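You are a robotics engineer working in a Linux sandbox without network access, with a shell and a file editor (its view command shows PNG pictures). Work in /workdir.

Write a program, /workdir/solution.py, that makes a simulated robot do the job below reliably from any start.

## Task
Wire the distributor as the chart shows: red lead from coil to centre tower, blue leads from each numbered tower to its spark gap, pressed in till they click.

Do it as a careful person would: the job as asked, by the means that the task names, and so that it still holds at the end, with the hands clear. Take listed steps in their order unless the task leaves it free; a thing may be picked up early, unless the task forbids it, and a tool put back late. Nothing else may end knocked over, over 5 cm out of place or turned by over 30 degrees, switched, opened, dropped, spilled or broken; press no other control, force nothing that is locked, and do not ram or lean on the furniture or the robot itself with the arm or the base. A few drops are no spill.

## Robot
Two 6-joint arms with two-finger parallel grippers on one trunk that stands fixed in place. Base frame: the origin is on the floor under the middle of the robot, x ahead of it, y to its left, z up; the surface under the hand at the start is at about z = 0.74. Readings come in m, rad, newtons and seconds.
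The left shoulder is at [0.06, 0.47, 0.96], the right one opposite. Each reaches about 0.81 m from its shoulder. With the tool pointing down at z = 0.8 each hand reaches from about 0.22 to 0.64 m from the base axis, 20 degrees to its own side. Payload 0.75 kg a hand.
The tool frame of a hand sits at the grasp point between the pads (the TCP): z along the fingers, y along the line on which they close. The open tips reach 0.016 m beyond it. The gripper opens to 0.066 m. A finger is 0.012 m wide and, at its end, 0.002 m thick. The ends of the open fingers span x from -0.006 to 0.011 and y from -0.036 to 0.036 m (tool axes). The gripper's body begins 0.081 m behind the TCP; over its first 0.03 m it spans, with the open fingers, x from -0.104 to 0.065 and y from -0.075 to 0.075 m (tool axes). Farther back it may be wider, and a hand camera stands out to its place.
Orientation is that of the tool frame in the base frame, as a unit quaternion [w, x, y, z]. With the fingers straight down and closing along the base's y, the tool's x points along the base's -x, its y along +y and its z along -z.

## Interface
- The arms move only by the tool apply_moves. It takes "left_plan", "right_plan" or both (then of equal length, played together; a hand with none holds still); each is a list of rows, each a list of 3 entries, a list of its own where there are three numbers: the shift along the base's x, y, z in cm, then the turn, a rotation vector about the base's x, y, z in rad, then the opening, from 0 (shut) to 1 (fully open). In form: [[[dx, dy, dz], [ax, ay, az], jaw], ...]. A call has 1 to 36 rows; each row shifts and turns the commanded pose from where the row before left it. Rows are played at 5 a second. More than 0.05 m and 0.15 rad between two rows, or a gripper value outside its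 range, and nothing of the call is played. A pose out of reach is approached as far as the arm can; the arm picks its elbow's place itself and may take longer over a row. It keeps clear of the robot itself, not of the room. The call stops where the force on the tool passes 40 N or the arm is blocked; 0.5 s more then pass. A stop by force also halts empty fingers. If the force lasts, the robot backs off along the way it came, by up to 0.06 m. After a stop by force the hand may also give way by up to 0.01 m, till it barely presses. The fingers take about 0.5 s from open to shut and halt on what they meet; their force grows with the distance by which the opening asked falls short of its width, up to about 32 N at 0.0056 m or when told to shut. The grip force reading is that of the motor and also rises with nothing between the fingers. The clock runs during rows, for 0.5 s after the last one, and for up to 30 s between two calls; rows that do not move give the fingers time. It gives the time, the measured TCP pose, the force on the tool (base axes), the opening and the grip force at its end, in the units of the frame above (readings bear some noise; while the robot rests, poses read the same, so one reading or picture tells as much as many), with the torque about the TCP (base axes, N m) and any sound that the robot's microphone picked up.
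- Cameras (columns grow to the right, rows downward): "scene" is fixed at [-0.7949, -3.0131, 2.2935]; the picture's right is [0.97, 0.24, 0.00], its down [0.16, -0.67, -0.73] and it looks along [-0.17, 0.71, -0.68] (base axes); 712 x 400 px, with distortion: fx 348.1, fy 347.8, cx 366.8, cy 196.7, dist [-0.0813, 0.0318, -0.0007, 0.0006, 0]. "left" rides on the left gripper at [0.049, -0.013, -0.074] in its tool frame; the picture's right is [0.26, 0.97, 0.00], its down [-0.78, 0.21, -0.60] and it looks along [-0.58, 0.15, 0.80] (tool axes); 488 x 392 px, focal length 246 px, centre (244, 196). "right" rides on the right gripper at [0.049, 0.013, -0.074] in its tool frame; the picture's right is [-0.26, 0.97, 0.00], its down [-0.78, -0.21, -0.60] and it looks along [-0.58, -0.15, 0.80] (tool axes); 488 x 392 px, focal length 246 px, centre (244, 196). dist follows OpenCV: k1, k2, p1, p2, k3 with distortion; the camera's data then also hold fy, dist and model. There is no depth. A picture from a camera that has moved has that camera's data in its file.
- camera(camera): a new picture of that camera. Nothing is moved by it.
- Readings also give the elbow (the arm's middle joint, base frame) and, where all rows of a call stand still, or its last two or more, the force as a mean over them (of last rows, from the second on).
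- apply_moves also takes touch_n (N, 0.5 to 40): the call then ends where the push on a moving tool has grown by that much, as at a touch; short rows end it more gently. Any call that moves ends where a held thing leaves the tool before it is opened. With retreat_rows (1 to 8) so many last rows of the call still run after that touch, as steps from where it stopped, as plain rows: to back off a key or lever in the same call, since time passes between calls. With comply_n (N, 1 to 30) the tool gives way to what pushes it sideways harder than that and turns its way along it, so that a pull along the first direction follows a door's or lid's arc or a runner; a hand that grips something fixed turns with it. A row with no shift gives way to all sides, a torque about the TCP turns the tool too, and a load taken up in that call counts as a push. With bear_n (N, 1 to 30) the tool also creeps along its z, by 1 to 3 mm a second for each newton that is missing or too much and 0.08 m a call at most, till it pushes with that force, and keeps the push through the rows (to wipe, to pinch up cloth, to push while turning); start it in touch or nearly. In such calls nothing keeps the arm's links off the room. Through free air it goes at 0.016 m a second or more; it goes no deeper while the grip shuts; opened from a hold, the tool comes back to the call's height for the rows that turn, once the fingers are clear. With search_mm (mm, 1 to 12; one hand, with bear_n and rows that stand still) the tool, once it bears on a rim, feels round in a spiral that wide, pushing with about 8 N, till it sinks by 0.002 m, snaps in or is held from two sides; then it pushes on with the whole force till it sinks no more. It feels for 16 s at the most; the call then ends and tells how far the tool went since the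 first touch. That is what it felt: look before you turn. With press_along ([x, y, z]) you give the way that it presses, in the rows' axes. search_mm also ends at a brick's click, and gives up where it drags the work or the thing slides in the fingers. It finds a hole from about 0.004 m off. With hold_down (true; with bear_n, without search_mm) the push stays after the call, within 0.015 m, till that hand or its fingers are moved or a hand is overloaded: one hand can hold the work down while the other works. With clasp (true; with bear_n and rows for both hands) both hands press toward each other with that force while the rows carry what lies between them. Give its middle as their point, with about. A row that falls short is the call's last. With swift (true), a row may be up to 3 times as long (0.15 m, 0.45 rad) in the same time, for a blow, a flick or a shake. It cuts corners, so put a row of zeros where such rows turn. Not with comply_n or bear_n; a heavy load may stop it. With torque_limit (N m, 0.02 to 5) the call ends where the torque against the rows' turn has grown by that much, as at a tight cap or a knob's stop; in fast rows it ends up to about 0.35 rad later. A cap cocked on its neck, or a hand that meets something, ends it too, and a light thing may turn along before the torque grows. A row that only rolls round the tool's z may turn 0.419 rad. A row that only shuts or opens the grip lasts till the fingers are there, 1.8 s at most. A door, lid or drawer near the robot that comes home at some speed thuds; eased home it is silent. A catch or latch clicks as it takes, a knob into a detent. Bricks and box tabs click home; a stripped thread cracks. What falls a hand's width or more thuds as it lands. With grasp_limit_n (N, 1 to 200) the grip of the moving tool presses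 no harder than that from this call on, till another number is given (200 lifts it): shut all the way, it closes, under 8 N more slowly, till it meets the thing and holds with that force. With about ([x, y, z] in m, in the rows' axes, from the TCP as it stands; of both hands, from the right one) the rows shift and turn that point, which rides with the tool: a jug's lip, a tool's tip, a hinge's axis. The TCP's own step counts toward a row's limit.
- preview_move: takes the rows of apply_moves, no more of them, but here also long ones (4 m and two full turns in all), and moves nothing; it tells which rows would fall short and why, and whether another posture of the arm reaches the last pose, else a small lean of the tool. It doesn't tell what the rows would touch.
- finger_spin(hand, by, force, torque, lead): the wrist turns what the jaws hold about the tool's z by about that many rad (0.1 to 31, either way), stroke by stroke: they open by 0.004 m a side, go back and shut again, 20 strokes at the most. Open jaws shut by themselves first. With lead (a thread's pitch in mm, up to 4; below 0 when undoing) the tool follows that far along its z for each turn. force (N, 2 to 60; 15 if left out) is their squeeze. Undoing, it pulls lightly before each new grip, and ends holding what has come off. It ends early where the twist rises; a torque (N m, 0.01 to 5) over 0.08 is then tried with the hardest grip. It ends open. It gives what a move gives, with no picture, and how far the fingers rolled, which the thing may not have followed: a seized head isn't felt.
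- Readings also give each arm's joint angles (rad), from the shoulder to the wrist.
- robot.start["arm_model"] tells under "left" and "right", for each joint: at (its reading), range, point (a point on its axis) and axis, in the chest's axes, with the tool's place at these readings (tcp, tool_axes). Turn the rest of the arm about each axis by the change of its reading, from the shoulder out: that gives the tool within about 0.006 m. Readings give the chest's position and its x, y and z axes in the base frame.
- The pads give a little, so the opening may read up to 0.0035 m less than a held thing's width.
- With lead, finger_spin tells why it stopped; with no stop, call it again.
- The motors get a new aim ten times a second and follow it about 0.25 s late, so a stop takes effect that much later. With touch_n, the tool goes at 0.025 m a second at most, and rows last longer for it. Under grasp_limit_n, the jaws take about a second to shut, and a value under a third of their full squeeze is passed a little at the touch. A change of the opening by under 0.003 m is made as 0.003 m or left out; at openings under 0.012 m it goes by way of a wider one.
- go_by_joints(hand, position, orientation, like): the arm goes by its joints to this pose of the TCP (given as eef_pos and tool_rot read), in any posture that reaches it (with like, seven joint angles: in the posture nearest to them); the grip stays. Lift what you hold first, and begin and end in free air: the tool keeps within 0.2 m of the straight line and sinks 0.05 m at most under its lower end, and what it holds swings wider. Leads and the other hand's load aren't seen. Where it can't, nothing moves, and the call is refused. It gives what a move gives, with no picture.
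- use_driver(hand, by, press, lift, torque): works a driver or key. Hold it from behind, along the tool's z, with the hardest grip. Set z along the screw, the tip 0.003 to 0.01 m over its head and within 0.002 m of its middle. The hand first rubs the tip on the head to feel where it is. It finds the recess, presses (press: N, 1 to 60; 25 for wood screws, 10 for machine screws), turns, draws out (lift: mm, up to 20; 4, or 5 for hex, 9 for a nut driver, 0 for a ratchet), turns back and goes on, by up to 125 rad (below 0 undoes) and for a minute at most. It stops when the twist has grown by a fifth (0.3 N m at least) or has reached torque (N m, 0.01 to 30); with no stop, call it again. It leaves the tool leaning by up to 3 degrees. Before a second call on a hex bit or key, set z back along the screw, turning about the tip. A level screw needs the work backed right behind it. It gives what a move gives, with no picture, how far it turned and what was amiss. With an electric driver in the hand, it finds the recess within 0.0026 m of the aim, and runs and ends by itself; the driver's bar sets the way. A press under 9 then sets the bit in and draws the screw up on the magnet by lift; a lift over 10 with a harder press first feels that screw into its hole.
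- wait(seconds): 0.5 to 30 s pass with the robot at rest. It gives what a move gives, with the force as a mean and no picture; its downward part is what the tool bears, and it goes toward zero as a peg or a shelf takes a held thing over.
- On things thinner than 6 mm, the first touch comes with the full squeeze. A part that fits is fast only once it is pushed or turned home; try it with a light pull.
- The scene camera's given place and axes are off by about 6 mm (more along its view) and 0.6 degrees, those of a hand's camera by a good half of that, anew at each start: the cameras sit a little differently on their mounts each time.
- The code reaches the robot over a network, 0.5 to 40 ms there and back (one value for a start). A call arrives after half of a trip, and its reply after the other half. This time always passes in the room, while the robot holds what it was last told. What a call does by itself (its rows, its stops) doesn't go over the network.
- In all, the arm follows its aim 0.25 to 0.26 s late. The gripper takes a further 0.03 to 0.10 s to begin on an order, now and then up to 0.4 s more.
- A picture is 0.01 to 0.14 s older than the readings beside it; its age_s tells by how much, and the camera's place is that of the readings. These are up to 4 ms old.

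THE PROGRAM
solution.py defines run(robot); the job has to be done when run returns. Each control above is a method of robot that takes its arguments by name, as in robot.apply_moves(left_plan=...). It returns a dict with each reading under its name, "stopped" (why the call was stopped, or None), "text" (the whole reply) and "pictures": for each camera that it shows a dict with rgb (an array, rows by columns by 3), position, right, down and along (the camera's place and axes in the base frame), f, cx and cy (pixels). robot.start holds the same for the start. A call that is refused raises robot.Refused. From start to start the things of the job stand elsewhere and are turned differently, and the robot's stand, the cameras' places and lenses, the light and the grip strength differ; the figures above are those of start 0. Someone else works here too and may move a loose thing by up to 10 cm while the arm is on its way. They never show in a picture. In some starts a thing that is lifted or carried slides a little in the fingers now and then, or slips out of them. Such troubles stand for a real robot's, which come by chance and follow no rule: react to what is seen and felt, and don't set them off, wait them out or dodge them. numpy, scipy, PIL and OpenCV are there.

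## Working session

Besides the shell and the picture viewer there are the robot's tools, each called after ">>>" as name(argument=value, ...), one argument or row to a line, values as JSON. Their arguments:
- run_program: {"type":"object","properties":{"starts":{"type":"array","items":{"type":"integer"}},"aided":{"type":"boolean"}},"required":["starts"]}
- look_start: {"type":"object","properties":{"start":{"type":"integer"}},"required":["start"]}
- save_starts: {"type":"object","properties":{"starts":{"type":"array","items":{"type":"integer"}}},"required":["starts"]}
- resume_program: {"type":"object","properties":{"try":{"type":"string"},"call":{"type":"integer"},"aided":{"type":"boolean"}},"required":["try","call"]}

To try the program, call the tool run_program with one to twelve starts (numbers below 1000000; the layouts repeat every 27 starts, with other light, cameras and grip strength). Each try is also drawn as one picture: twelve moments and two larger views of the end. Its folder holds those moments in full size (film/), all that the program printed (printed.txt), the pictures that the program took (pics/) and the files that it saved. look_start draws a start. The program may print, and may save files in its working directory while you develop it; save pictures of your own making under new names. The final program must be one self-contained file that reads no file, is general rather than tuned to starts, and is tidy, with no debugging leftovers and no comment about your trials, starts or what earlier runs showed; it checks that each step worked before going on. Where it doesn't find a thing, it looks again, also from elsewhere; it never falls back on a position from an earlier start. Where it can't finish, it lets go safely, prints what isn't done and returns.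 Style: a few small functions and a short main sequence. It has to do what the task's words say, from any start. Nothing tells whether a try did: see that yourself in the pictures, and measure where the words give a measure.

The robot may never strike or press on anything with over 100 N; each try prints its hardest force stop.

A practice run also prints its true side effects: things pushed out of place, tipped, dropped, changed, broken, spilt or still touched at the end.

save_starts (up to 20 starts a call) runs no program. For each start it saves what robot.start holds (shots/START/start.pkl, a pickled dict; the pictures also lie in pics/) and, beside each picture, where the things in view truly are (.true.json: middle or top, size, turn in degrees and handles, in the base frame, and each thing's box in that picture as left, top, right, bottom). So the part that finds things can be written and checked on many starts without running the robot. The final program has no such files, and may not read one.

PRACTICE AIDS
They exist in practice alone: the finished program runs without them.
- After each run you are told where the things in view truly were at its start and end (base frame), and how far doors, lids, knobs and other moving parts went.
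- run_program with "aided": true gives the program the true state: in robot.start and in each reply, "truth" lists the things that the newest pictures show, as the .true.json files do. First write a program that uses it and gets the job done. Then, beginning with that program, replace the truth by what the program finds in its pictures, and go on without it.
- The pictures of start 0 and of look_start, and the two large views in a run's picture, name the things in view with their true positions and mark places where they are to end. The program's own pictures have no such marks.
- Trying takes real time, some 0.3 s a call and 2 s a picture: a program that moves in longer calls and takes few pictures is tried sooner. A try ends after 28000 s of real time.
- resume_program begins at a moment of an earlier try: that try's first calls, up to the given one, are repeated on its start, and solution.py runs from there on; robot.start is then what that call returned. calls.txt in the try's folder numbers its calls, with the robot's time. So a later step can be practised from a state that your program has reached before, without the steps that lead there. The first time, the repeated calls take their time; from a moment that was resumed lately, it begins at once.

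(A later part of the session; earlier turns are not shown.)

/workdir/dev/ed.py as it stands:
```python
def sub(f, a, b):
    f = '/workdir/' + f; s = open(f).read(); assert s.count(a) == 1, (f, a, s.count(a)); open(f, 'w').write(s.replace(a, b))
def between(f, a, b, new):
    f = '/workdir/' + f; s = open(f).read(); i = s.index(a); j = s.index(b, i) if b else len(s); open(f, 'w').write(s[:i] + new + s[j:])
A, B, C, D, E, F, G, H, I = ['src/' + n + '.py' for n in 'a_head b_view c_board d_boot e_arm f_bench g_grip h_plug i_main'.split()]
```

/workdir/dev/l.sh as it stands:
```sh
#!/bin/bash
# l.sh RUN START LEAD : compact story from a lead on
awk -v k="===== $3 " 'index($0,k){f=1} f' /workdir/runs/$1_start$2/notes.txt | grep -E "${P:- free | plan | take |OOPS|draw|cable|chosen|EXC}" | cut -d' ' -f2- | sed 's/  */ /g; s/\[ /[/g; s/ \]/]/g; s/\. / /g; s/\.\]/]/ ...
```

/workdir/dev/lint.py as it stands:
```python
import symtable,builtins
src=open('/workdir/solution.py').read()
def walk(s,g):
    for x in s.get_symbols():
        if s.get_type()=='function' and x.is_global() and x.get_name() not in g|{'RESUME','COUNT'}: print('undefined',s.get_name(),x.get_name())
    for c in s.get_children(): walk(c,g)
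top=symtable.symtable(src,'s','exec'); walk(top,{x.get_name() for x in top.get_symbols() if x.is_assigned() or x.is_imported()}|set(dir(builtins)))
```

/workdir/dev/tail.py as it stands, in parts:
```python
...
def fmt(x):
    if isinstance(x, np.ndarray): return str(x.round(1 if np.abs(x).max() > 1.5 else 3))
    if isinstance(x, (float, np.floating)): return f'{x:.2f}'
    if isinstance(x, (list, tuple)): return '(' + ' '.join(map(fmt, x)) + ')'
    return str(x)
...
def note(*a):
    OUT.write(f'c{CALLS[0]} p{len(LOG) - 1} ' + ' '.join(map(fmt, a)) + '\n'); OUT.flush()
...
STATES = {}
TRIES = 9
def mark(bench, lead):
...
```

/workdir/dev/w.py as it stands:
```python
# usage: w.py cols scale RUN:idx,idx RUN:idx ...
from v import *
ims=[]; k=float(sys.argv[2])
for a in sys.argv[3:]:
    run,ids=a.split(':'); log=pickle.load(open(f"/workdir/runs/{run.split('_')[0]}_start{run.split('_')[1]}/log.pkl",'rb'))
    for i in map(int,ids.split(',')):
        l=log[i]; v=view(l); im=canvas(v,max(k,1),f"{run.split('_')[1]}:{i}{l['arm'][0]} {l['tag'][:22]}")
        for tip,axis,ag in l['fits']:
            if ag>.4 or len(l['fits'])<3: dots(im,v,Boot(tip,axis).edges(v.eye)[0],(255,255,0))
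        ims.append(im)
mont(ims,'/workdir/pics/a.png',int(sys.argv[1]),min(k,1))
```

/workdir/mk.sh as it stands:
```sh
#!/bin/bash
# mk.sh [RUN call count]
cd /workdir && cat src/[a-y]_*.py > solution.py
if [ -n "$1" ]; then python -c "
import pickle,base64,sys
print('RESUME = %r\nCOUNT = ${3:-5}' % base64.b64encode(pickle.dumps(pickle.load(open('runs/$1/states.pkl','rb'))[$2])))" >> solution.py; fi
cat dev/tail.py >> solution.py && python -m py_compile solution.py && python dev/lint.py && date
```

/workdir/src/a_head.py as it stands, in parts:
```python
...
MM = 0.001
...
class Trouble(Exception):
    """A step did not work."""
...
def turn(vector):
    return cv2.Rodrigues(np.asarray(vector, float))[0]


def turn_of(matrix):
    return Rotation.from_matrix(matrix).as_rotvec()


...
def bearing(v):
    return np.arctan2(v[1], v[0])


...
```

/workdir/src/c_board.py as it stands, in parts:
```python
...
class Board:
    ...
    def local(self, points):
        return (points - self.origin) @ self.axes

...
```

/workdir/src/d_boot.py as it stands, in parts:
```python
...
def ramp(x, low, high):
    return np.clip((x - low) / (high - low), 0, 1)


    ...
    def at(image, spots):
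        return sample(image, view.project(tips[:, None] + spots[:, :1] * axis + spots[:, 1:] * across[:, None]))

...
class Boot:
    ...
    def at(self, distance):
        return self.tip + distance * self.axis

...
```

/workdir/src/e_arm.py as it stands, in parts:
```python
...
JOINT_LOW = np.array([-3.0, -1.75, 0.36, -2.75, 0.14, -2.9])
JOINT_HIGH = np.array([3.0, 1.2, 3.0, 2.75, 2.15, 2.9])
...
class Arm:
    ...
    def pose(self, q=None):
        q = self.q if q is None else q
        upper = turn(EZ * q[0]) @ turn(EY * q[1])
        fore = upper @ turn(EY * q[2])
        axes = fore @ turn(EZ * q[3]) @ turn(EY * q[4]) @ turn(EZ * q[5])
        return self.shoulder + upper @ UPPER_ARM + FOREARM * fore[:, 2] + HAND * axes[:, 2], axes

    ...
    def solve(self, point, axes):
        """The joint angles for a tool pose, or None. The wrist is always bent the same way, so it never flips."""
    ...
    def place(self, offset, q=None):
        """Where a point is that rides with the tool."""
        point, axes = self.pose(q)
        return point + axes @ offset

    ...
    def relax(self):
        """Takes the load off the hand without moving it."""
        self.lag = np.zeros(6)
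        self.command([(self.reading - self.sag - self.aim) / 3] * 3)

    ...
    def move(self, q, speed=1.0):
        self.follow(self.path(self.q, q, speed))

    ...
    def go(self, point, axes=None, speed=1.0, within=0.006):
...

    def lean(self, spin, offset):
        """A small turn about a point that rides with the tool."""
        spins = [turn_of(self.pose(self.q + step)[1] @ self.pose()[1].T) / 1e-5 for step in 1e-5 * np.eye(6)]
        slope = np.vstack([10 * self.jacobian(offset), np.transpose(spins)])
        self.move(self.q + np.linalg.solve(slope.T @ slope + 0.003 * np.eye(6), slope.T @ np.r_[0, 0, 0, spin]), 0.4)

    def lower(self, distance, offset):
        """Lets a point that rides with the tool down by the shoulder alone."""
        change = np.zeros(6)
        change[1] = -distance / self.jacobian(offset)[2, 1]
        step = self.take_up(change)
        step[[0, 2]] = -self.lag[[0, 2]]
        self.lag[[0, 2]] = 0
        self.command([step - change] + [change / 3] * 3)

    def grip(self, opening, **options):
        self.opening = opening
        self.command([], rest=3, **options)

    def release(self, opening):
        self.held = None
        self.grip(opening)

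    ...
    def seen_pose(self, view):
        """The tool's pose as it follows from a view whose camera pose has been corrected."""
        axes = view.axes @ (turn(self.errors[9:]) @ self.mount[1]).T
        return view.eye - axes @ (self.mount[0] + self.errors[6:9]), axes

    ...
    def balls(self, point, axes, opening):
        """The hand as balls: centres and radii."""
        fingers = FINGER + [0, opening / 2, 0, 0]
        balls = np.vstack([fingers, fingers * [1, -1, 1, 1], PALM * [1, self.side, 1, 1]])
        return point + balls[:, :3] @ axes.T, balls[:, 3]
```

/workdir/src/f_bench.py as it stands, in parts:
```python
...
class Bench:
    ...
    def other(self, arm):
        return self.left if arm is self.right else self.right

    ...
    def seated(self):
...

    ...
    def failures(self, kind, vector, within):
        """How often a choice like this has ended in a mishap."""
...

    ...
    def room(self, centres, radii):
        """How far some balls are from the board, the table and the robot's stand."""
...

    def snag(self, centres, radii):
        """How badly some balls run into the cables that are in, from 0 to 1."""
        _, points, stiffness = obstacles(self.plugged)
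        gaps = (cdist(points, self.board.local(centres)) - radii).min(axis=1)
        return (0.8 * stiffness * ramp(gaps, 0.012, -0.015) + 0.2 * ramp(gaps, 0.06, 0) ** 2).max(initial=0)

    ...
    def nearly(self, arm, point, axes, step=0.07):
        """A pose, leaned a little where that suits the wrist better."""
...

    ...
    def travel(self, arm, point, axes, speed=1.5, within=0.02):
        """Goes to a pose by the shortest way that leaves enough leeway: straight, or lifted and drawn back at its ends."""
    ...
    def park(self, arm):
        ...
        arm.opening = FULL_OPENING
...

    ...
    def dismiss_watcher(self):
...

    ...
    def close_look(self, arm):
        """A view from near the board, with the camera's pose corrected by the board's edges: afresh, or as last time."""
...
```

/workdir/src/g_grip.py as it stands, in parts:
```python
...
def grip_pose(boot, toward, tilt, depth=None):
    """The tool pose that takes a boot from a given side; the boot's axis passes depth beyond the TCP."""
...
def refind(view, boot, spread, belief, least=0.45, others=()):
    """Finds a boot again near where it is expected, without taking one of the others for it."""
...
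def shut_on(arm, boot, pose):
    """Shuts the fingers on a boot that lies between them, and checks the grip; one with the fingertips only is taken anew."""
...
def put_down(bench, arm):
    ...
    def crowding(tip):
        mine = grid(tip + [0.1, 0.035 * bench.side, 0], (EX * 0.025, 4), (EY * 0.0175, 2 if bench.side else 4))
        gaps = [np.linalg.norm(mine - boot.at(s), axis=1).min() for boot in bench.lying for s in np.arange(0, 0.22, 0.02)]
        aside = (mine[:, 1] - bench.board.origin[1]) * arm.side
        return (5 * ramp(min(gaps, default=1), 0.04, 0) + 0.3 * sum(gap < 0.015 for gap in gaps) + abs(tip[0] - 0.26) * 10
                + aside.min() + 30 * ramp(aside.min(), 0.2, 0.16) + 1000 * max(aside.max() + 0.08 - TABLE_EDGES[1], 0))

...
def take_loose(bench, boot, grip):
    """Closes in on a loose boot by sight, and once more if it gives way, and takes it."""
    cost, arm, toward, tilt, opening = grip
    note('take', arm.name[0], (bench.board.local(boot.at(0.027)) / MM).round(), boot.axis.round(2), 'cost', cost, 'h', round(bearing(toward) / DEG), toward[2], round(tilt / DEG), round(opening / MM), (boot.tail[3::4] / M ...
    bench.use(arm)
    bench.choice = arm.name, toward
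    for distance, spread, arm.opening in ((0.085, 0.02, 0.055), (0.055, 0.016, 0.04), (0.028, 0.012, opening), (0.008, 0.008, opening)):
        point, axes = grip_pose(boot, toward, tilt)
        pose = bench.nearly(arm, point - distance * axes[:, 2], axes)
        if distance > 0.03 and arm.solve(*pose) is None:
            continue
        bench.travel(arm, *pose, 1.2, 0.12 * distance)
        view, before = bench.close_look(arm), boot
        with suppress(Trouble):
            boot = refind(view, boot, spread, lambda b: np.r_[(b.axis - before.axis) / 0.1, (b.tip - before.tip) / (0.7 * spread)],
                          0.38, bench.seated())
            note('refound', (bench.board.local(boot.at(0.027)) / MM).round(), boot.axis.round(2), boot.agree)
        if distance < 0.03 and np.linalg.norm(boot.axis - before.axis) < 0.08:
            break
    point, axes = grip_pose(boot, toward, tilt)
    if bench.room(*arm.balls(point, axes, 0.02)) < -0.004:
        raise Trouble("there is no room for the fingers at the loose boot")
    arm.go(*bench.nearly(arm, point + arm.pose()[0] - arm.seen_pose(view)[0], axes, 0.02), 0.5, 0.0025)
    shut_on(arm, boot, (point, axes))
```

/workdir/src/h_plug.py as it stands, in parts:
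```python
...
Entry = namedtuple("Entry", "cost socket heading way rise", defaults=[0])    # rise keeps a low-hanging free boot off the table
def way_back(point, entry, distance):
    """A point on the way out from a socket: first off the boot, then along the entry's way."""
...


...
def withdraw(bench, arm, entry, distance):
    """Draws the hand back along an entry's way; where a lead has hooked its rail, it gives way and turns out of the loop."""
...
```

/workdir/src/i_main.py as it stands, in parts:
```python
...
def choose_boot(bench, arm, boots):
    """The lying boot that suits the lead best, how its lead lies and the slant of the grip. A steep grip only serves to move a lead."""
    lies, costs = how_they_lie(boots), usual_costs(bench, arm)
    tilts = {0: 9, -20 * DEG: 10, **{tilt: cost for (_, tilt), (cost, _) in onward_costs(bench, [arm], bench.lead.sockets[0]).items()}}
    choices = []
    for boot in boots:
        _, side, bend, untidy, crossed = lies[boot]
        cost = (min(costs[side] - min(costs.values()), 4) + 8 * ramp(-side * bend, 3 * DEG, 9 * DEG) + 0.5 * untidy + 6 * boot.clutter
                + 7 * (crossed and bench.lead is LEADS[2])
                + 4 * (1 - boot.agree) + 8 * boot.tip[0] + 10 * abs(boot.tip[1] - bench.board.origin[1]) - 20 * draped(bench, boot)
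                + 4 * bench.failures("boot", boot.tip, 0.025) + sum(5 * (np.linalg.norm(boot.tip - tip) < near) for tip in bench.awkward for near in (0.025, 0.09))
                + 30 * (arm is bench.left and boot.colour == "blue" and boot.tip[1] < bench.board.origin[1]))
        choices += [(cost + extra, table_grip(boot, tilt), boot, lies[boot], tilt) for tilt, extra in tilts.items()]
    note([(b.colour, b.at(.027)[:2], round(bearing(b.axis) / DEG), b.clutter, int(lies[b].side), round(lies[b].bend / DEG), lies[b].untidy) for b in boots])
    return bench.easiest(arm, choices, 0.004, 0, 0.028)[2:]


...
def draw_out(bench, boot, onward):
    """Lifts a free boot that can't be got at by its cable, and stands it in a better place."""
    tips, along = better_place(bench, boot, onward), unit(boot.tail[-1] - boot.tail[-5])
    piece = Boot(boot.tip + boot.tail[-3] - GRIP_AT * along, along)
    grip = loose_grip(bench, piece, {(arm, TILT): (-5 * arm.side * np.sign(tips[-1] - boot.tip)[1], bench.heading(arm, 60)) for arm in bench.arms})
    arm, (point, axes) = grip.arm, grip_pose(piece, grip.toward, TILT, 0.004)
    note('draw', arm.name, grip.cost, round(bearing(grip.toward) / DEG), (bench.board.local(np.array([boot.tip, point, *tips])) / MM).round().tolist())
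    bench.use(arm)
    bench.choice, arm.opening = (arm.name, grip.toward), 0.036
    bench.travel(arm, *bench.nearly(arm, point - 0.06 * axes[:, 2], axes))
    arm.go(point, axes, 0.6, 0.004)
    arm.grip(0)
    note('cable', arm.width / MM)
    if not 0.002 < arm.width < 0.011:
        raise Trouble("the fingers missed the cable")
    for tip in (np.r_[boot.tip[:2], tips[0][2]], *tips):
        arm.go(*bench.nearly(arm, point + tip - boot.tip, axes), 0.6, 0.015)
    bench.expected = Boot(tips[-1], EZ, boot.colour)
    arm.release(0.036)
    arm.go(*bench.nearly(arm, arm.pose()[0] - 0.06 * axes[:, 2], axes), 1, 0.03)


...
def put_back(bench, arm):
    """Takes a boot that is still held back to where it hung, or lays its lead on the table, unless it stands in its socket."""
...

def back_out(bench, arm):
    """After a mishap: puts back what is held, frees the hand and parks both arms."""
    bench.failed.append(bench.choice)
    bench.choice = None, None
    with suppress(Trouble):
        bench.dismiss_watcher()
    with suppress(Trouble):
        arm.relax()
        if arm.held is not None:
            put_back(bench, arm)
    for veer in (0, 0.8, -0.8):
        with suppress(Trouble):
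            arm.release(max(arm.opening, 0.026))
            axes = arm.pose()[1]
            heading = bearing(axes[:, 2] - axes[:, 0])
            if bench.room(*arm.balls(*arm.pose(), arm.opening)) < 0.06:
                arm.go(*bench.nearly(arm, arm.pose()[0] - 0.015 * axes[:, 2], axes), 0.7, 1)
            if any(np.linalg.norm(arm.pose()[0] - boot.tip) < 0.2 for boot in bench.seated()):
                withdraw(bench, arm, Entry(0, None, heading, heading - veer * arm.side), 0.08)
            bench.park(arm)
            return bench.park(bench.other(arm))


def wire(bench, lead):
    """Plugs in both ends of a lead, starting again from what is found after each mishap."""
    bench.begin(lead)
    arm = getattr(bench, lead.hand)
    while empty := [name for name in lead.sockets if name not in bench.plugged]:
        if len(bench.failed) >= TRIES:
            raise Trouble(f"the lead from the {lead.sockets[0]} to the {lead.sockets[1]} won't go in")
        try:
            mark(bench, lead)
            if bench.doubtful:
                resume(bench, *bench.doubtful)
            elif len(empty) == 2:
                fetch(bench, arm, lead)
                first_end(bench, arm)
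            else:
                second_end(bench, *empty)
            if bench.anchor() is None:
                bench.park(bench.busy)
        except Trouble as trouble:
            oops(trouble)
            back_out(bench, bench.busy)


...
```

```bash
cd /workdir/dev && cat > e1.py <<'E'
from ed import *
between(E, '    def lean(self', '    def lower(', '''    def lean(self, spin, offset):
        """A small turn about a point that rides with the tool, as far as the wrist can make it without swinging round."""
        def misfit(q):
            return np.r_[10 * (self.place(offset, q) - self.place(offset)), turn_of(self.pose(q)[1] @ axes.T), 0.055 * (q - self.q)]

        axes, bounds = turn(spin) @ self.pose()[1], (np.minimum(JOINT_LOW, self.q - 0.001), np.maximum(JOINT_HIGH, self.q + 0.001))
        self.move(least_squares(misfit, self.q, bounds=bounds, max_nfev=20).x, 0.4)

''')
sub(G, '''+ aside.min() + 30 * ramp(aside.min(), 0.2, 0.16)''', '''+ abs(aside.min() - 0.26) + 30 * ramp(aside.min(), 0.2, 0.16)''')
between(G, '    bench.choice = arm.name, toward\n', None, '''    bench.choice, error = (arm.name, toward), np.zeros(3)
    for distance, spread, arm.opening in ((0.085, 0.02, 0.055), (0.055, 0.016, 0.04), (0.028, 0.012, opening), (0.008, 0.008, opening)):
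        point, axes = grip_pose(boot, toward, tilt)
        point, axes = bench.nearly(arm, point - distance * axes[:, 2], axes)
        if distance > 0.03 and arm.solve(point + error, axes) is None:
            continue
        bench.need_room(arm, point, axes, arm.opening)
        bench.travel(arm, point + error, axes, 1.2, 0.12 * distance)
        view, before = bench.close_look(arm), boot
        error = arm.pose()[0] - arm.seen_pose(view)[0]
        with suppress(Trouble):
            boot = refind(view, boot, spread, lambda b: np.r_[(b.axis - before.axis) / 0.1, (b.tip - before.tip) / (0.7 * spread)],
                          0.38, bench.seated())
            note('refound', (bench.board.local(boot.at(0.027)) / MM).round(), boot.axis.round(2), boot.agree, (error / MM).round())
        if distance < 0.03 and np.linalg.norm(boot.axis - before.axis) < 0.08:
            break
    point, axes = grip_pose(boot, toward, tilt)
    bench.need_room(arm, point, axes, 0.02)
    arm.go(*bench.nearly(arm, point + error, axes, 0.02), 0.5, 0.0025)
    shut_on(arm, boot, (point, axes))
''')
sub(F, '''    def snag(self''', '''    def need_room(self, arm, point, axes, opening):
        if self.room(*arm.balls(point, axes, opening)) < -0.004:
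            raise Trouble(f"there is no room for the {arm.name} hand")

    def snag(self''')
sub(I, '''4 * bench.failures("boot", boot.tip, 0.025)''', '''4 * bench.failures("boot", boot.tip, 0.025) ** 2''')
between(I, 'def back_out(', 'def wire(', '''def get_clear(bench, arm, veer):
    """Draws the open hand back along its fingers till it can leave the board on the level, and then away."""
    def room_from(start):
        return min(0.004, *[bench.room(*arm.balls(way_back(start, entry, d), axes, arm.opening)) for d in np.arange(0, 0.09, 0.015)])

    point, axes = arm.pose()
    heading = bearing(axes[:, 2] - axes[:, 0])
    entry = Entry(0, None, heading, heading - veer * arm.side)
    if bench.room(*arm.balls(point, axes, arm.opening)) < 0.06:
        arm.go(*bench.nearly(arm, max((point - back * axes[:, 2] for back in (0.015, 0.04, 0.07, 0.1)), key=room_from), axes), 0.7, 1)
    if any(np.linalg.norm(arm.pose()[0] - boot.tip) < 0.2 for boot in bench.seated()):
        withdraw(bench, arm, entry, 0.08)


def back_out(bench, arm):
    """After a mishap: puts back what is held, frees the hand and parks both arms."""
    bench.failed.append(bench.choice)
    bench.choice = None, None
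    with suppress(Trouble):
        bench.dismiss_watcher()
    with suppress(Trouble):
        arm.relax()
        if arm.held is not None:
            put_back(bench, arm)
    for veer in (0, 0.8, -0.8):
        with suppress(Trouble):
            arm.release(max(arm.opening, 0.026))
            get_clear(bench, arm, veer)
            bench.park(arm)
            return bench.park(bench.other(arm))


''')
sub('dev/tail.py', 'np.abs(x).max() >', 'np.abs(x).max(initial=0) >')
sub('dev/tail.py', 'TRIES = 9', 'TRIES = 12')
E
python e1.py && cd .. && ./mk.sh
```

```text
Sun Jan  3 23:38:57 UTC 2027
```

```bash
cd /workdir/dev && cat > e2.py <<'E'
from ed import *
sub(I, '''    bench.choice, arm.opening = (arm.name, grip.toward), 0.036
''', '''    bench.choice, arm.opening = (arm.name, grip.toward), 0.036
    bench.need_room(arm, point, axes, arm.opening)
''')
E
python e2.py && cd .. && ./mk.sh && rm -rf runs/04[1-5]*/pics runs/04[1-5]*/film && df -h /workdir | tail -1
```

```text
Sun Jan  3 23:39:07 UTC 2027
/dev/vda        252G  3.8G   78G   5% /
```

>>> run_program(
  starts=[27,31,33,36,38,45,48,50,52,53],
  aided=true,
)

```text
start 27: the program ran to its end; ended at 1377 s after 827 calls; force stops 0; side effects: none; picture: runs/046_start27/film.png
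truly, at the start (base frame, m): red ignition lead middle [0.365, 0.243, 0.747]; lead boot middle [0.275, 0.212, 0.748], turned -73.0 degrees; lead boot middle [0.272, 0.19, 0.75], turned -67.0 degrees; blue ignition lead middle [0.452, 0.363, 0.744]; lead boot middle [0.333, 0.396, 0.748], turned -95.0 degrees; lead boot middle [0.329, 0.352, 0.748], turned -95.0 degrees; blue ignition lead middle [0.375, -0.177, 0.744]; lead boot middle [0.276, -0.101, 0.748], turned -115.0 degrees; blue ignition lead middle [0.429, -0.263, 0.746]; lead boot middle [0.316, -0.229, 0.75], turned 67.0 degrees; lead boot middle [0.308, -0.263, 0.748], turned 94.0 degrees; blue ignition lead middle [0.403, -0.387, 0.744]; lead boot middle [0.28, -0.39, 0.748], turned -79.0 degrees; lead boot middle [0.285, -0.433, 0.748], turned -78.0 degrees
truly, at the end (base frame, m): red ignition lead middle [0.495, 0.108, 0.996]; lead boot middle [0.48, 0.155, 0.898], turned -164.0 degrees; lead boot middle [0.48, 0.05, 0.901], turned -173.0 degrees; blue ignition lead middle [0.429, 0.04, 0.971]; lead boot middle [0.504, 0.074, 0.895], turned -134.0 degrees; lead boot middle [0.369, 0.065, 0.831], turned -116.0 degrees; blue ignition lead middle [0.398, -0.044, 0.977]; lead boot middle [0.368, -0.094, 0.831], turned 25.0 degrees; lead boot middle [0.456, 0.026, 0.895], turned 30.0 degrees; blue ignition lead middle [0.416, -0.015, 0.976]; lead boot middle [0.504, 0.026, 0.895], turned 167.0 degrees; lead boot middle [0.369, -0.041, 0.831], turned 161.0 degrees; blue ignition lead middle [0.401, 0.012, 0.963]; lead boot middle [0.368, 0.012, 0.831], turned -55.0 degrees; lead boot middle [0.455, 0.074, 0.895], turned -114.0 degrees
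All five leads are in.

start 31: the program ran to its end; ended at 1141 s after 748 calls; force stops 0; side effects: none; picture: runs/046_start31/film.png
truly, at the start (base frame, m): red ignition lead middle [0.457, 0.191, 0.744]; lead boot middle [0.349, 0.186, 0.748], turned -75.0 degrees; lead boot middle [0.361, 0.143, 0.748], turned -75.0 degrees; blue ignition lead middle [0.467, 0.293, 0.744]; lead boot middle [0.343, 0.302, 0.748], turned -84.0 degrees; lead boot middle [0.347, 0.258, 0.748], turned -84.0 degrees; blue ignition lead middle [0.488, -0.337, 0.744]; lead boot middle [0.381, -0.276, 0.748], turned -110.0 degrees; lead boot middle [0.366, -0.317, 0.748], turned -110.0 degrees; blue ignition lead middle [0.484, -0.426, 0.744]; lead boot middle [0.367, -0.384, 0.748], turned -100.0 degrees; lead boot middle [0.36, -0.427, 0.748], turned -100.0 degrees; blue ignition lead middle [0.557, -0.509, 0.744]; lead boot middle [0.436, -0.48, 0.748], turned -93.0 degrees; lead boot middle [0.434, -0.524, 0.748], turned -93.0 degrees; wiring chart middle [0.721, 0.026, 0.873], turned -74.0 degrees
truly, at the end (base frame, m): red ignition lead middle [0.533, 0.001, 1.002]; lead boot middle [0.53, 0.055, 0.898], turned -149.0 degrees; lead boot middle [0.53, -0.05, 0.901], turned -155.0 degrees; blue ignition lead middle [0.47, -0.048, 0.975]; lead boot middle [0.553, -0.026, 0.895], turned -118.0 degrees; lead boot middle [0.418, -0.035, 0.831], turned -106.0 degrees; blue ignition lead middle [0.451, -0.077, 0.972]; lead boot middle [0.506, -0.026, 0.895], turned -48.0 degrees; lead boot middle [0.418, -0.088, 0.831], turned -26.0 degrees; blue ignition lead middle [0.466, -0.111, 0.976]; lead boot middle [0.418, -0.141, 0.831], turned -11.0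 degrees; lead boot middle [0.554, -0.074, 0.895], turned -12.0 degrees; blue ignition lead middle [0.445, -0.145, 0.976]; lead boot middle [0.418, -0.194, 0.831], turned 19.0 degrees; lead boot middle [0.506, -0.075, 0.895], turned 18.0 degrees
All five leads are in.

start 33: the program ran to its end; ended at 3076 s after 1423 calls; force stops 4, the hardest at 50 N; side effects: none; picture: runs/046_start33/film.png
truly, at the start (base frame, m): red ignition lead middle [0.336, 0.341, 0.744]; lead boot middle [0.23, 0.328, 0.748], turned -71.0 degrees; lead boot middle [0.244, 0.286, 0.748], turned -71.0 degrees; blue ignition lead middle [0.465, 0.527, 0.744]; lead boot middle [0.348, 0.486, 0.748], turned -61.0 degrees; lead boot middle [0.369, 0.447, 0.748], turned -61.0 degrees; blue ignition lead middle [0.371, -0.19, 0.749]; lead boot middle [0.267, -0.124, 0.749], turned -112.0 degrees; lead boot middle [0.251, -0.157, 0.749], turned -113.0 degrees; blue ignition lead middle [0.377, -0.218, 0.748]; lead boot middle [0.251, -0.201, 0.75], turned -90.0 degrees; lead boot middle [0.26, -0.267, 0.749], turned -77.0 degrees; blue ignition lead middle [0.449, -0.415, 0.744]; lead boot middle [0.331, -0.376, 0.748], turned -98.0 degrees; lead boot middle [0.325, -0.42, 0.748], turned -98.0 degrees; wiring chart middle [0.675, -0.009, 0.873], turned -89.0 degrees
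truly, at the end (base frame, m): red ignition lead middle [0.434, 0.15, 1.002]; lead boot middle [0.43, 0.1, 0.901], turned -145.0 degrees; blue ignition lead middle [0.367, 0.089, 0.969]; lead boot middle [0.454, 0.124, 0.895], turned -86.0 degrees; lead boot middle [0.318, 0.114, 0.831], turned -125.0 degrees; blue ignition lead middle [0.383, 0.045, 0.972]; lead boot middle [0.318, 0.009, 0.831], turned -43.0 degrees; lead boot middle [0.454, 0.076, 0.895], turned -39.0 degrees; blue ignition lead middle [0.415, -0.069, 0.81]; lead boot middle [0.553, 0.018, 0.752], turned 121.0 degrees; lead boot middle [0.319, -0.044, 0.831], turned -16.0 degrees; blue ignition lead middle [0.348, 0.068, 0.965]; lead boot middle [0.318, 0.062, 0.831], turned -51.0 degrees; lead boot middle [0.406, 0.124, 0.895], turned -107.0 degrees
RuntimeError('budget')

start 36: the program ran to its end; ended at 2515 s after 1233 calls; force stops 2, the hardest at 44 N; side effects: none; picture: runs/046_start36/film.png
truly, at the start (base frame, m): red ignition lead middle [0.283, 0.31, 0.744]; blue ignition lead middle [0.457, 0.426, 0.744]; lead boot middle [0.373, 0.517, 0.748], turned -127.0 degrees; lead boot middle [0.346, 0.482, 0.748], turned -127.0 degrees; blue ignition lead middle [0.314, 0.007, 0.793]; lead boot middle [0.225, -0.037, 0.75], turned -77.0 degrees; blue ignition lead middle [0.363, -0.159, 0.744]; lead boot middle [0.24, -0.178, 0.748], turned -71.0 degrees; lead boot middle [0.254, -0.22, 0.748], turned -71.0 degrees; blue ignition lead middle [0.416, -0.377, 0.744]; lead boot middle [0.306, -0.319, 0.748], turned -108.0 degrees; lead boot middle [0.293, -0.361, 0.748], turned -108.0 degrees; wiring chart middle [0.691, 0.212, 0.873], turned -98.0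 degrees
truly, at the end (base frame, m): red ignition lead middle [0.473, 0.189, 0.972]; lead boot middle [0.43, 0.15, 0.901], turned -116.0 degrees; lead boot middle [0.43, 0.255, 0.898], turned 171.0 degrees; blue ignition lead middle [0.377, 0.134, 0.966]; lead boot middle [0.453, 0.174, 0.895], turned -79.0 degrees; lead boot middle [0.319, 0.165, 0.831], turned -120.0 degrees; blue ignition lead middle [0.387, 0.031, 0.933]; lead boot middle [0.406, 0.125, 0.895], turned 49.0 degrees; lead boot middle [0.319, 0.006, 0.831], turned -40.0 degrees; blue ignition lead middle [0.351, 0.109, 0.96]; lead boot middle [0.318, 0.112, 0.831], turned -47.0 degrees; lead boot middle [0.405, 0.174, 0.895], turned -106.0 degrees; blue ignition lead middle [0.364, 0.112, 0.975]; lead boot middle [0.318, 0.06, 0.832], turned -10.0 degrees; lead boot middle [0.453, 0.127, 0.897], turned 0.0 degrees; wiring chart middle [0.691, 0.212, 0.873], turned -98.0 degrees
All five leads are in.

start 38: the program ran to its end; ended at 1377 s after 837 calls; force stops 0; side effects: none; picture: runs/046_start38/film.png
truly, at the start (base frame, m): red ignition lead middle [0.376, 0.285, 0.744]; lead boot middle [0.282, 0.267, 0.748], turned -80.0 degrees; lead boot middle [0.287, 0.225, 0.748], turned -79.0 degrees; blue ignition lead middle [0.388, 0.413, 0.744]; lead boot middle [0.265, 0.428, 0.748], turned -87.0 degrees; lead boot middle [0.267, 0.384, 0.748], turned -87.0 degrees; blue ignition lead middle [0.421, -0.104, 0.745]; lead boot middle [0.294, -0.105, 0.748], turned -67.0 degrees; lead boot middle [0.311, -0.146, 0.748], turned -67.0 degrees; blue ignition lead middle [0.387, -0.291, 0.744]; lead boot middle [0.282, -0.225, 0.748], turned -112.0 degrees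; lead boot middle [0.265, -0.266, 0.748], turned -112.0 degrees; blue ignition lead middle [0.482, -0.42, 0.744]; lead boot middle [0.37, -0.368, 0.748], turned -105.0 degrees; lead boot middle [0.359, -0.41, 0.748], turned -105.0 degrees; wiring chart middle [0.682, -0.029, 0.873], turned -82.0 degrees
truly, at the end (base frame, m): red ignition lead middle [0.508, 0.149, 0.987]; lead boot middle [0.48, 0.1, 0.901], turned -115.0 degrees; lead boot middle [0.48, 0.204, 0.898], turned 171.0 degrees; blue ignition lead middle [0.416, 0.111, 0.975]; lead boot middle [0.503, 0.124, 0.895], turned -84.0 degrees; lead boot middle [0.369, 0.115, 0.831], turned -120.0 degrees; blue ignition lead middle [0.42, -0.002, 0.974]; lead boot middle [0.368, -0.044, 0.831], turned -5.0 degrees; lead boot middle [0.456, 0.075, 0.895], turned 3.0 degrees; blue ignition lead middle [0.406, 0.157, 0.947]; lead boot middle [0.368, 0.063, 0.833], turned -45.0 degrees; lead boot middle [0.456, 0.124, 0.896], turned -42.0 degrees; blue ignition lead middle [0.417, 0.041, 0.976]; lead boot middle [0.368, 0.009, 0.831], turned -9.0 degrees; lead boot middle [0.504, 0.076, 0.895], turned -12.0 degrees
All five leads are in.

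start 45: the program ran to its end; ended at 1522 s after 922 calls; force stops 2, the hardest at 54 N; side effects: none; picture: runs/046_start45/film.png
truly, at the start (base frame, m): red ignition lead middle [0.328, 0.169, 0.744]; lead boot middle [0.222, 0.186, 0.748], turned -87.0 degrees; lead boot middle [0.224, 0.142, 0.748], turned -87.0 degrees; blue ignition lead middle [0.334, 0.27, 0.744]; lead boot middle [0.217, 0.312, 0.748], turned -100.0 degrees; lead boot middle [0.21, 0.268, 0.748], turned -100.0 degrees; blue ignition lead middle [0.318, -0.183, 0.785]; lead boot middle [0.227, -0.227, 0.749], turned -55.0 degrees; lead boot middle [0.249, -0.264, 0.749], turned -62.0 degrees; blue ignition lead middle [0.333, -0.38, 0.744]; lead boot middle [0.217, -0.335, 0.748], turned -101.0 degrees; lead boot middle [0.208, -0.378, 0.748], turned -101.0 degrees; blue ignition lead middle [0.38, -0.553, 0.744]; lead boot middle [0.261, -0.521, 0.748], turned -95.0 degrees; lead boot middle [0.257, -0.565, 0.748], turned -95.0 degrees; wiring chart middle [0.647, -0.023, 0.873], turned -71.0 degrees
truly, at the end (base frame, m): red ignition lead middle [0.437, 0.001, 1.003]; lead boot middle [0.43, 0.054, 0.898], turned -121.0 degrees; lead boot middle [0.43, -0.05, 0.901], turned -79.0 degrees; blue ignition lead middle [0.36, -0.053, 0.969]; lead boot middle [0.454, -0.026, 0.895], turned -87.0 degrees; lead boot middle [0.318, -0.035, 0.831], turned -133.0 degrees; blue ignition lead middle [0.416, -0.175, 0.928]; lead boot middle [0.319, -0.194, 0.832], turned 19.0 degrees; lead boot middle [0.407, -0.074, 0.895], turned 101.0 degrees; blue ignition lead middle [0.394, -0.085, 0.946]; lead boot middle [0.319, -0.088, 0.831], turned -51.0 degrees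; lead boot middle [0.406, -0.025, 0.896], turned -74.0 degrees; blue ignition lead middle [0.365, -0.105, 0.976]; lead boot middle [0.318, -0.141, 0.831], turned -10.0 degrees; lead boot middle [0.453, -0.074, 0.896], turned -5.0 degrees
All five leads are in.

start 48: the program ran to its end; ended at 1136 s after 720 calls; force stops 0; side effects: none; picture: runs/046_start48/film.png
truly, at the start (base frame, m): red ignition lead middle [0.393, 0.203, 0.744]; lead boot middle [0.289, 0.177, 0.748], turned -64.0 degrees; lead boot middle [0.308, 0.137, 0.748], turned -64.0 degrees; blue ignition lead middle [0.532, 0.288, 0.744]; lead boot middle [0.423, 0.348, 0.748], turned -109.0 degrees; lead boot middle [0.409, 0.306, 0.748], turned -109.0 degrees; blue ignition lead middle [0.551, -0.362, 0.744]; lead boot middle [0.446, -0.297, 0.748], turned -111.0 degrees; lead boot middle [0.43, -0.338, 0.748], turned -111.0 degrees; blue ignition lead middle [0.434, -0.357, 0.746]; lead boot middle [0.324, -0.307, 0.748], turned -108.0 degrees; lead boot middle [0.31, -0.349, 0.749], turned -108.0 degrees; blue ignition lead middle [0.544, -0.54, 0.744]; lead boot middle [0.422, -0.518, 0.748], turned -90.0 degrees; lead boot middle [0.422, -0.562, 0.748], turned -90.0 degrees
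truly, at the end (base frame, m): red ignition lead middle [0.532, 0.001, 1.002]; lead boot middle [0.53, 0.055, 0.898], turned -150.0 degrees; lead boot middle [0.53, -0.05, 0.901], turned -161.0 degrees; blue ignition lead middle [0.468, -0.044, 0.976]; lead boot middle [0.554, -0.026, 0.895], turned -132.0 degrees; lead boot middle [0.418, -0.035, 0.831], turned -126.0 degrees; blue ignition lead middle [0.467, -0.106, 0.976]; lead boot middle [0.418, -0.141, 0.831], turned -10.0 degrees; lead boot middle [0.554, -0.074, 0.895], turned -9.0 degrees; blue ignition lead middle [0.448, -0.074, 0.968]; lead boot middle [0.505, -0.026, 0.895], turned -5.0 degrees; lead boot middle [0.418, -0.088, 0.831], turned 8.0 degrees; blue ignition lead middle [0.445, -0.143, 0.973]; lead boot middle [0.418, -0.194, 0.831], turned -36.0 degrees; lead boot middle [0.506, -0.074, 0.895], turned -32.0 degrees
All five leads are in.

start 50: the program ran to its end; ended at 1273 s after 797 calls; force stops 0; side effects: none; picture: runs/046_start50/film.png
truly, at the start (base frame, m): red ignition lead middle [0.37, 0.109, 0.755]; lead boot middle [0.289, 0.167, 0.748], turned -121.0 degrees; lead boot middle [0.265, 0.127, 0.748], turned -123.0 degrees; blue ignition lead middle [0.355, 0.268, 0.744]; lead boot middle [0.262, 0.35, 0.748], turned -121.0 degrees; lead boot middle [0.239, 0.312, 0.748], turned -121.0 degrees; blue ignition lead middle [0.359, -0.274, 0.744]; blue ignition lead middle [0.376, -0.412, 0.75]; lead boot middle [0.274, -0.346, 0.749], turned 50.0 degrees; lead boot middle [0.265, -0.37, 0.75], turned 78.0 degrees; blue ignition lead middle [0.438, -0.432, 0.748]; lead boot middle [0.326, -0.485, 0.749], turned -59.0 degrees; lead boot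 middle [0.344, -0.51, 0.749], turned -59.0 degrees; wiring chart middle [0.703, -0.076, 0.873], turned -93.0 degrees
truly, at the end (base frame, m): red ignition lead middle [0.489, 0.043, 0.99]; lead boot middle [0.48, -0.001, 0.901], turned -93.0 degrees; lead boot middle [0.48, 0.104, 0.898], turned 178.0 degrees; blue ignition lead middle [0.427, 0.007, 0.972]; lead boot middle [0.504, 0.025, 0.895], turned -122.0 degrees; lead boot middle [0.369, 0.015, 0.831], turned -101.0 degrees; blue ignition lead middle [0.398, -0.03, 0.966]; lead boot middle [0.368, -0.038, 0.831], turned -69.0 degrees; lead boot middle [0.455, 0.024, 0.895], turned -116.0 degrees; blue ignition lead middle [0.396, -0.1, 0.976]; lead boot middle [0.456, -0.024, 0.895], turned -157.0 degrees; lead boot middle [0.368, -0.144, 0.831], turned -156.0 degrees; blue ignition lead middle [0.416, -0.064, 0.976]; lead boot middle [0.368, -0.091, 0.831], turned -6.0 degrees; lead boot middle [0.504, -0.024, 0.895], turned 2.0 degrees
All five leads are in.

start 52: the program ran to its end; ended at 1372 s after 844 calls; force stops 0; side effects: none; picture: runs/046_start52/film.png
truly, at the start (base frame, m): red ignition lead middle [0.346, 0.121, 0.745]; lead boot middle [0.274, 0.093, 0.748], turned -115.0 degrees; lead boot middle [0.33, 0.025, 0.748], turned -87.0 degrees; blue ignition lead middle [0.506, 0.344, 0.744]; lead boot middle [0.383, 0.326, 0.748], turned -71.0 degrees; lead boot middle [0.397, 0.284, 0.748], turned -71.0 degrees; blue ignition lead middle [0.451, -0.244, 0.747]; lead boot middle [0.335, -0.216, 0.748], turned -68.0 degrees; lead boot middle [0.355, -0.254, 0.749], turned -65.0 degrees; blue ignition lead middle [0.458, -0.385, 0.744]; lead boot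 middle [0.34, -0.346, 0.748], turned -98.0 degrees; lead boot middle [0.334, -0.39, 0.748], turned -98.0 degrees; blue ignition lead middle [0.475, -0.536, 0.744]; lead boot middle [0.369, -0.471, 0.748], turned -111.0 degrees; lead boot middle [0.353, -0.512, 0.748], turned -111.0 degrees; wiring chart middle [0.73, -0.094, 0.873], turned -102.0 degrees
truly, at the end (base frame, m): red ignition lead middle [0.578, -0.004, 0.956]; lead boot middle [0.53, -0.051, 0.901], turned -112.0 degrees; lead boot middle [0.53, 0.055, 0.898], turned -176.0 degrees; blue ignition lead middle [0.469, -0.047, 0.975]; lead boot middle [0.554, -0.026, 0.895], turned -123.0 degrees; lead boot middle [0.418, -0.035, 0.831], turned -121.0 degrees; blue ignition lead middle [0.488, -0.123, 0.958]; lead boot middle [0.418, -0.141, 0.831], turned -29.0 degrees; lead boot middle [0.554, -0.075, 0.895], turned -33.0 degrees; blue ignition lead middle [0.447, -0.076, 0.971]; lead boot middle [0.506, -0.026, 0.895], turned -31.0 degrees; lead boot middle [0.418, -0.088, 0.831], turned -15.0 degrees; blue ignition lead middle [0.447, -0.147, 0.976]; lead boot middle [0.418, -0.194, 0.831], turned 15.0 degrees; lead boot middle [0.506, -0.074, 0.895], turned 16.0 degrees
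All five leads are in.

start 53: the program ran to its end; ended at 1455 s after 1006 calls; force stops 1, the hardest at 40 N; side effects: none; picture: runs/046_start53/film.png
truly, at the start (base frame, m): red ignition lead middle [0.376, 0.346, 0.744]; lead boot middle [0.269, 0.337, 0.748], turned -73.0 degrees; lead boot middle [0.281, 0.295, 0.748], turned -73.0 degrees; blue ignition lead middle [0.349, 0.431, 0.744]; lead boot middle [0.232, 0.471, 0.748], turned -99.0 degrees; lead boot middle [0.225, 0.428, 0.748], turned -99.0 degrees; blue ignition lead middle [0.322, -0.125, 0.744]; lead boot middle [0.198, -0.131, 0.748], turned -78.0 degrees; lead boot middle [0.208, -0.174, 0.748], turned -77.0 degrees; blue ignition lead middle [0.38, -0.311, 0.746]; lead boot middle [0.285, -0.232, 0.748], turned -119.0 degrees; lead boot middle [0.264, -0.268, 0.748], turned -121.0 degrees; blue ignition lead middle [0.415, -0.365, 0.746]; lead boot middle [0.295, -0.335, 0.749], turned -95.0 degrees; lead boot middle [0.292, -0.371, 0.748], turned -97.0 degrees; wiring chart middle [0.632, -0.028, 0.873], turned -102.0 degrees
truly, at the end (base frame, m): red ignition lead middle [0.437, 0.15, 1.002]; lead boot middle [0.43, 0.205, 0.898], turned -143.0 degrees; lead boot middle [0.431, 0.101, 0.901], turned -149.0 degrees; blue ignition lead middle [0.376, 0.091, 0.97]; lead boot middle [0.454, 0.124, 0.895], turned -92.0 degrees; lead boot middle [0.318, 0.115, 0.831], turned -130.0 degrees; blue ignition lead middle [0.383, 0.093, 0.943]; lead boot middle [0.318, 0.062, 0.831], turned -46.0 degrees; lead boot middle [0.405, 0.124, 0.895], turned -103.0 degrees; blue ignition lead middle [0.367, 0.045, 0.975]; lead boot middle [0.318, 0.009, 0.831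], turned -41.0 degrees; lead boot middle [0.454, 0.076, 0.895], turned -34.0 degrees; blue ignition lead middle [0.346, 0.005, 0.976]; lead boot middle [0.318, -0.044, 0.831], turned 15.0 degrees; lead boot middle [0.406, 0.075, 0.895], turned 15.0 degrees
All five leads are in.
```

```bash
cd /workdir; grep -c OOPS runs/046*/notes.txt | tr '\n' ' '; echo; N=70 W=120 P=" free | plan | take |OOPS|draw|cable|chosen|EXC|heard|leaves" dev/l.sh 046 33 2
```

```text
runs/046_start27/notes.txt:2 runs/046_start31/notes.txt:0 runs/046_start33/notes.txt:14 runs/046_start36/notes.txt:10 runs/046_start38/notes.txt:3 runs/046_start45/notes.txt:4 runs/046_start48/notes.txt:0 runs/046_start50/notes.txt:1 runs/046_start52/notes.txt:2 runs/046_start53/notes.txt:2 
p122 ch [.332 -.373 .747] 38;p128 free [14 -63 -84] [.05 -.2 .98];p128 plan gap 2 40 $11.96 [-91 -97 65] [.53 .06 .84];p142 take l [-97 -87 68] [.43 -.04 .9] $3.87 h 2 -.43 30 28;p167 ch [.268 -.119 .747] 38;p174 free [9 21 -169] [.21 -.38 .9];p174 plan tower 3 80 $30.73 [45 -72 120] [.39 .5 .78];p174 !! awk;p177 ch [.347 -.265 .745] 38;p183 free [-15 31 -120] [.2 -.53 .82];p183 plan tower 3 95 $28.06 [44 -73 113] [.46 .46 .76];p183 !! awk;p187 ch [.42 -.101 .745] 38;p190 !! right arm stop fetch/lift_lead/go;p194 ch [.421 -.1 .746] 38;p197 !! right arm stop fetch/lift_lead/go;p201 ch [.272 -.172 .744] 22;p210 free [-26 -53 -189] [-.08 -.28 .96];p210 plan gap 3 90 $7.26 [-11 -113 44] [.28 -.04 .96];p226 take r [-16 -123 37] [.56 .08 .83] $.64 h 95 -.03 38 28;p259 ch [.422 -.101 .746] 38;p262 !! right arm stop fetch/lift_lead/go;p266 ch [.423 -.1 .746] 38;p269 !! right arm stop fetch/lift_lead/go;p273 ch [.299 -.13 .746] 38;p282 free [89 -130 -233] [-.35 .3 .89];p282 plan gap 4 75 $6.81 [70 -190 26] [-.32 .28 .9];p316 !! free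 boot for the tower 4 can't be found 2nd;p337 !! free boot for the tower 4 can't be found 2nd;p358 !! free boot for the tower 4 can't be found 2nd;p379 !! free boot for the tower 4 can't be found 2nd;p400 !! free boot for the tower 4 can't be found 2nd;p421 !! free boot for the tower 4 can't be found 2nd;p442 !! free boot for the tower 4 can't be found 2nd;p463 !! free boot for the tower 4 can't be found 2nd;p480 EXC RuntimeError('budget') (wire 2nd find_free_end find_loose locate views close_look look) 2025;
```

```bash
cd /workdir/dev && awk '/p186 /{f=1} /p191 /{f=0} f' ../runs/046_start33/notes.txt | cut -c1-200 | head; python w.py 4 0.8 046_33:121,167,174,177,187,190,191,259,273,282,297,302
```

```text
c557 p186 !! False (head pan, tilt: [0.272, 0.888])
c558 p187 ((blue [ 0.272 -0.172] 117 0.00 -1 -4 4) (blue [ 0.281 -0.126] -2 0.11 -1 -4 4) (blue [ 0.42  -0.101] -107 0.01 0 0 4))
c558 p187 chosen blue [ 0.42  -0.101  0.745] 38
c559 p187 !! False (head pan, tilt: [0.272, 0.888])
c560 p187 !! False (head pan, tilt: [0.272, 0.888])
c562 p188 !! False (head pan, tilt: [0.272, 0.888])
c564 p189 !! False (head pan, tilt: [0.272, 0.888])
c565 p189 !! False (head pan, tilt: [0.272, 0.888])
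c566 p189 !! False (head pan, tilt: [0.272, 0.888])
c567 p189 !! False (head pan, tilt: [0.272, 0.888])
```

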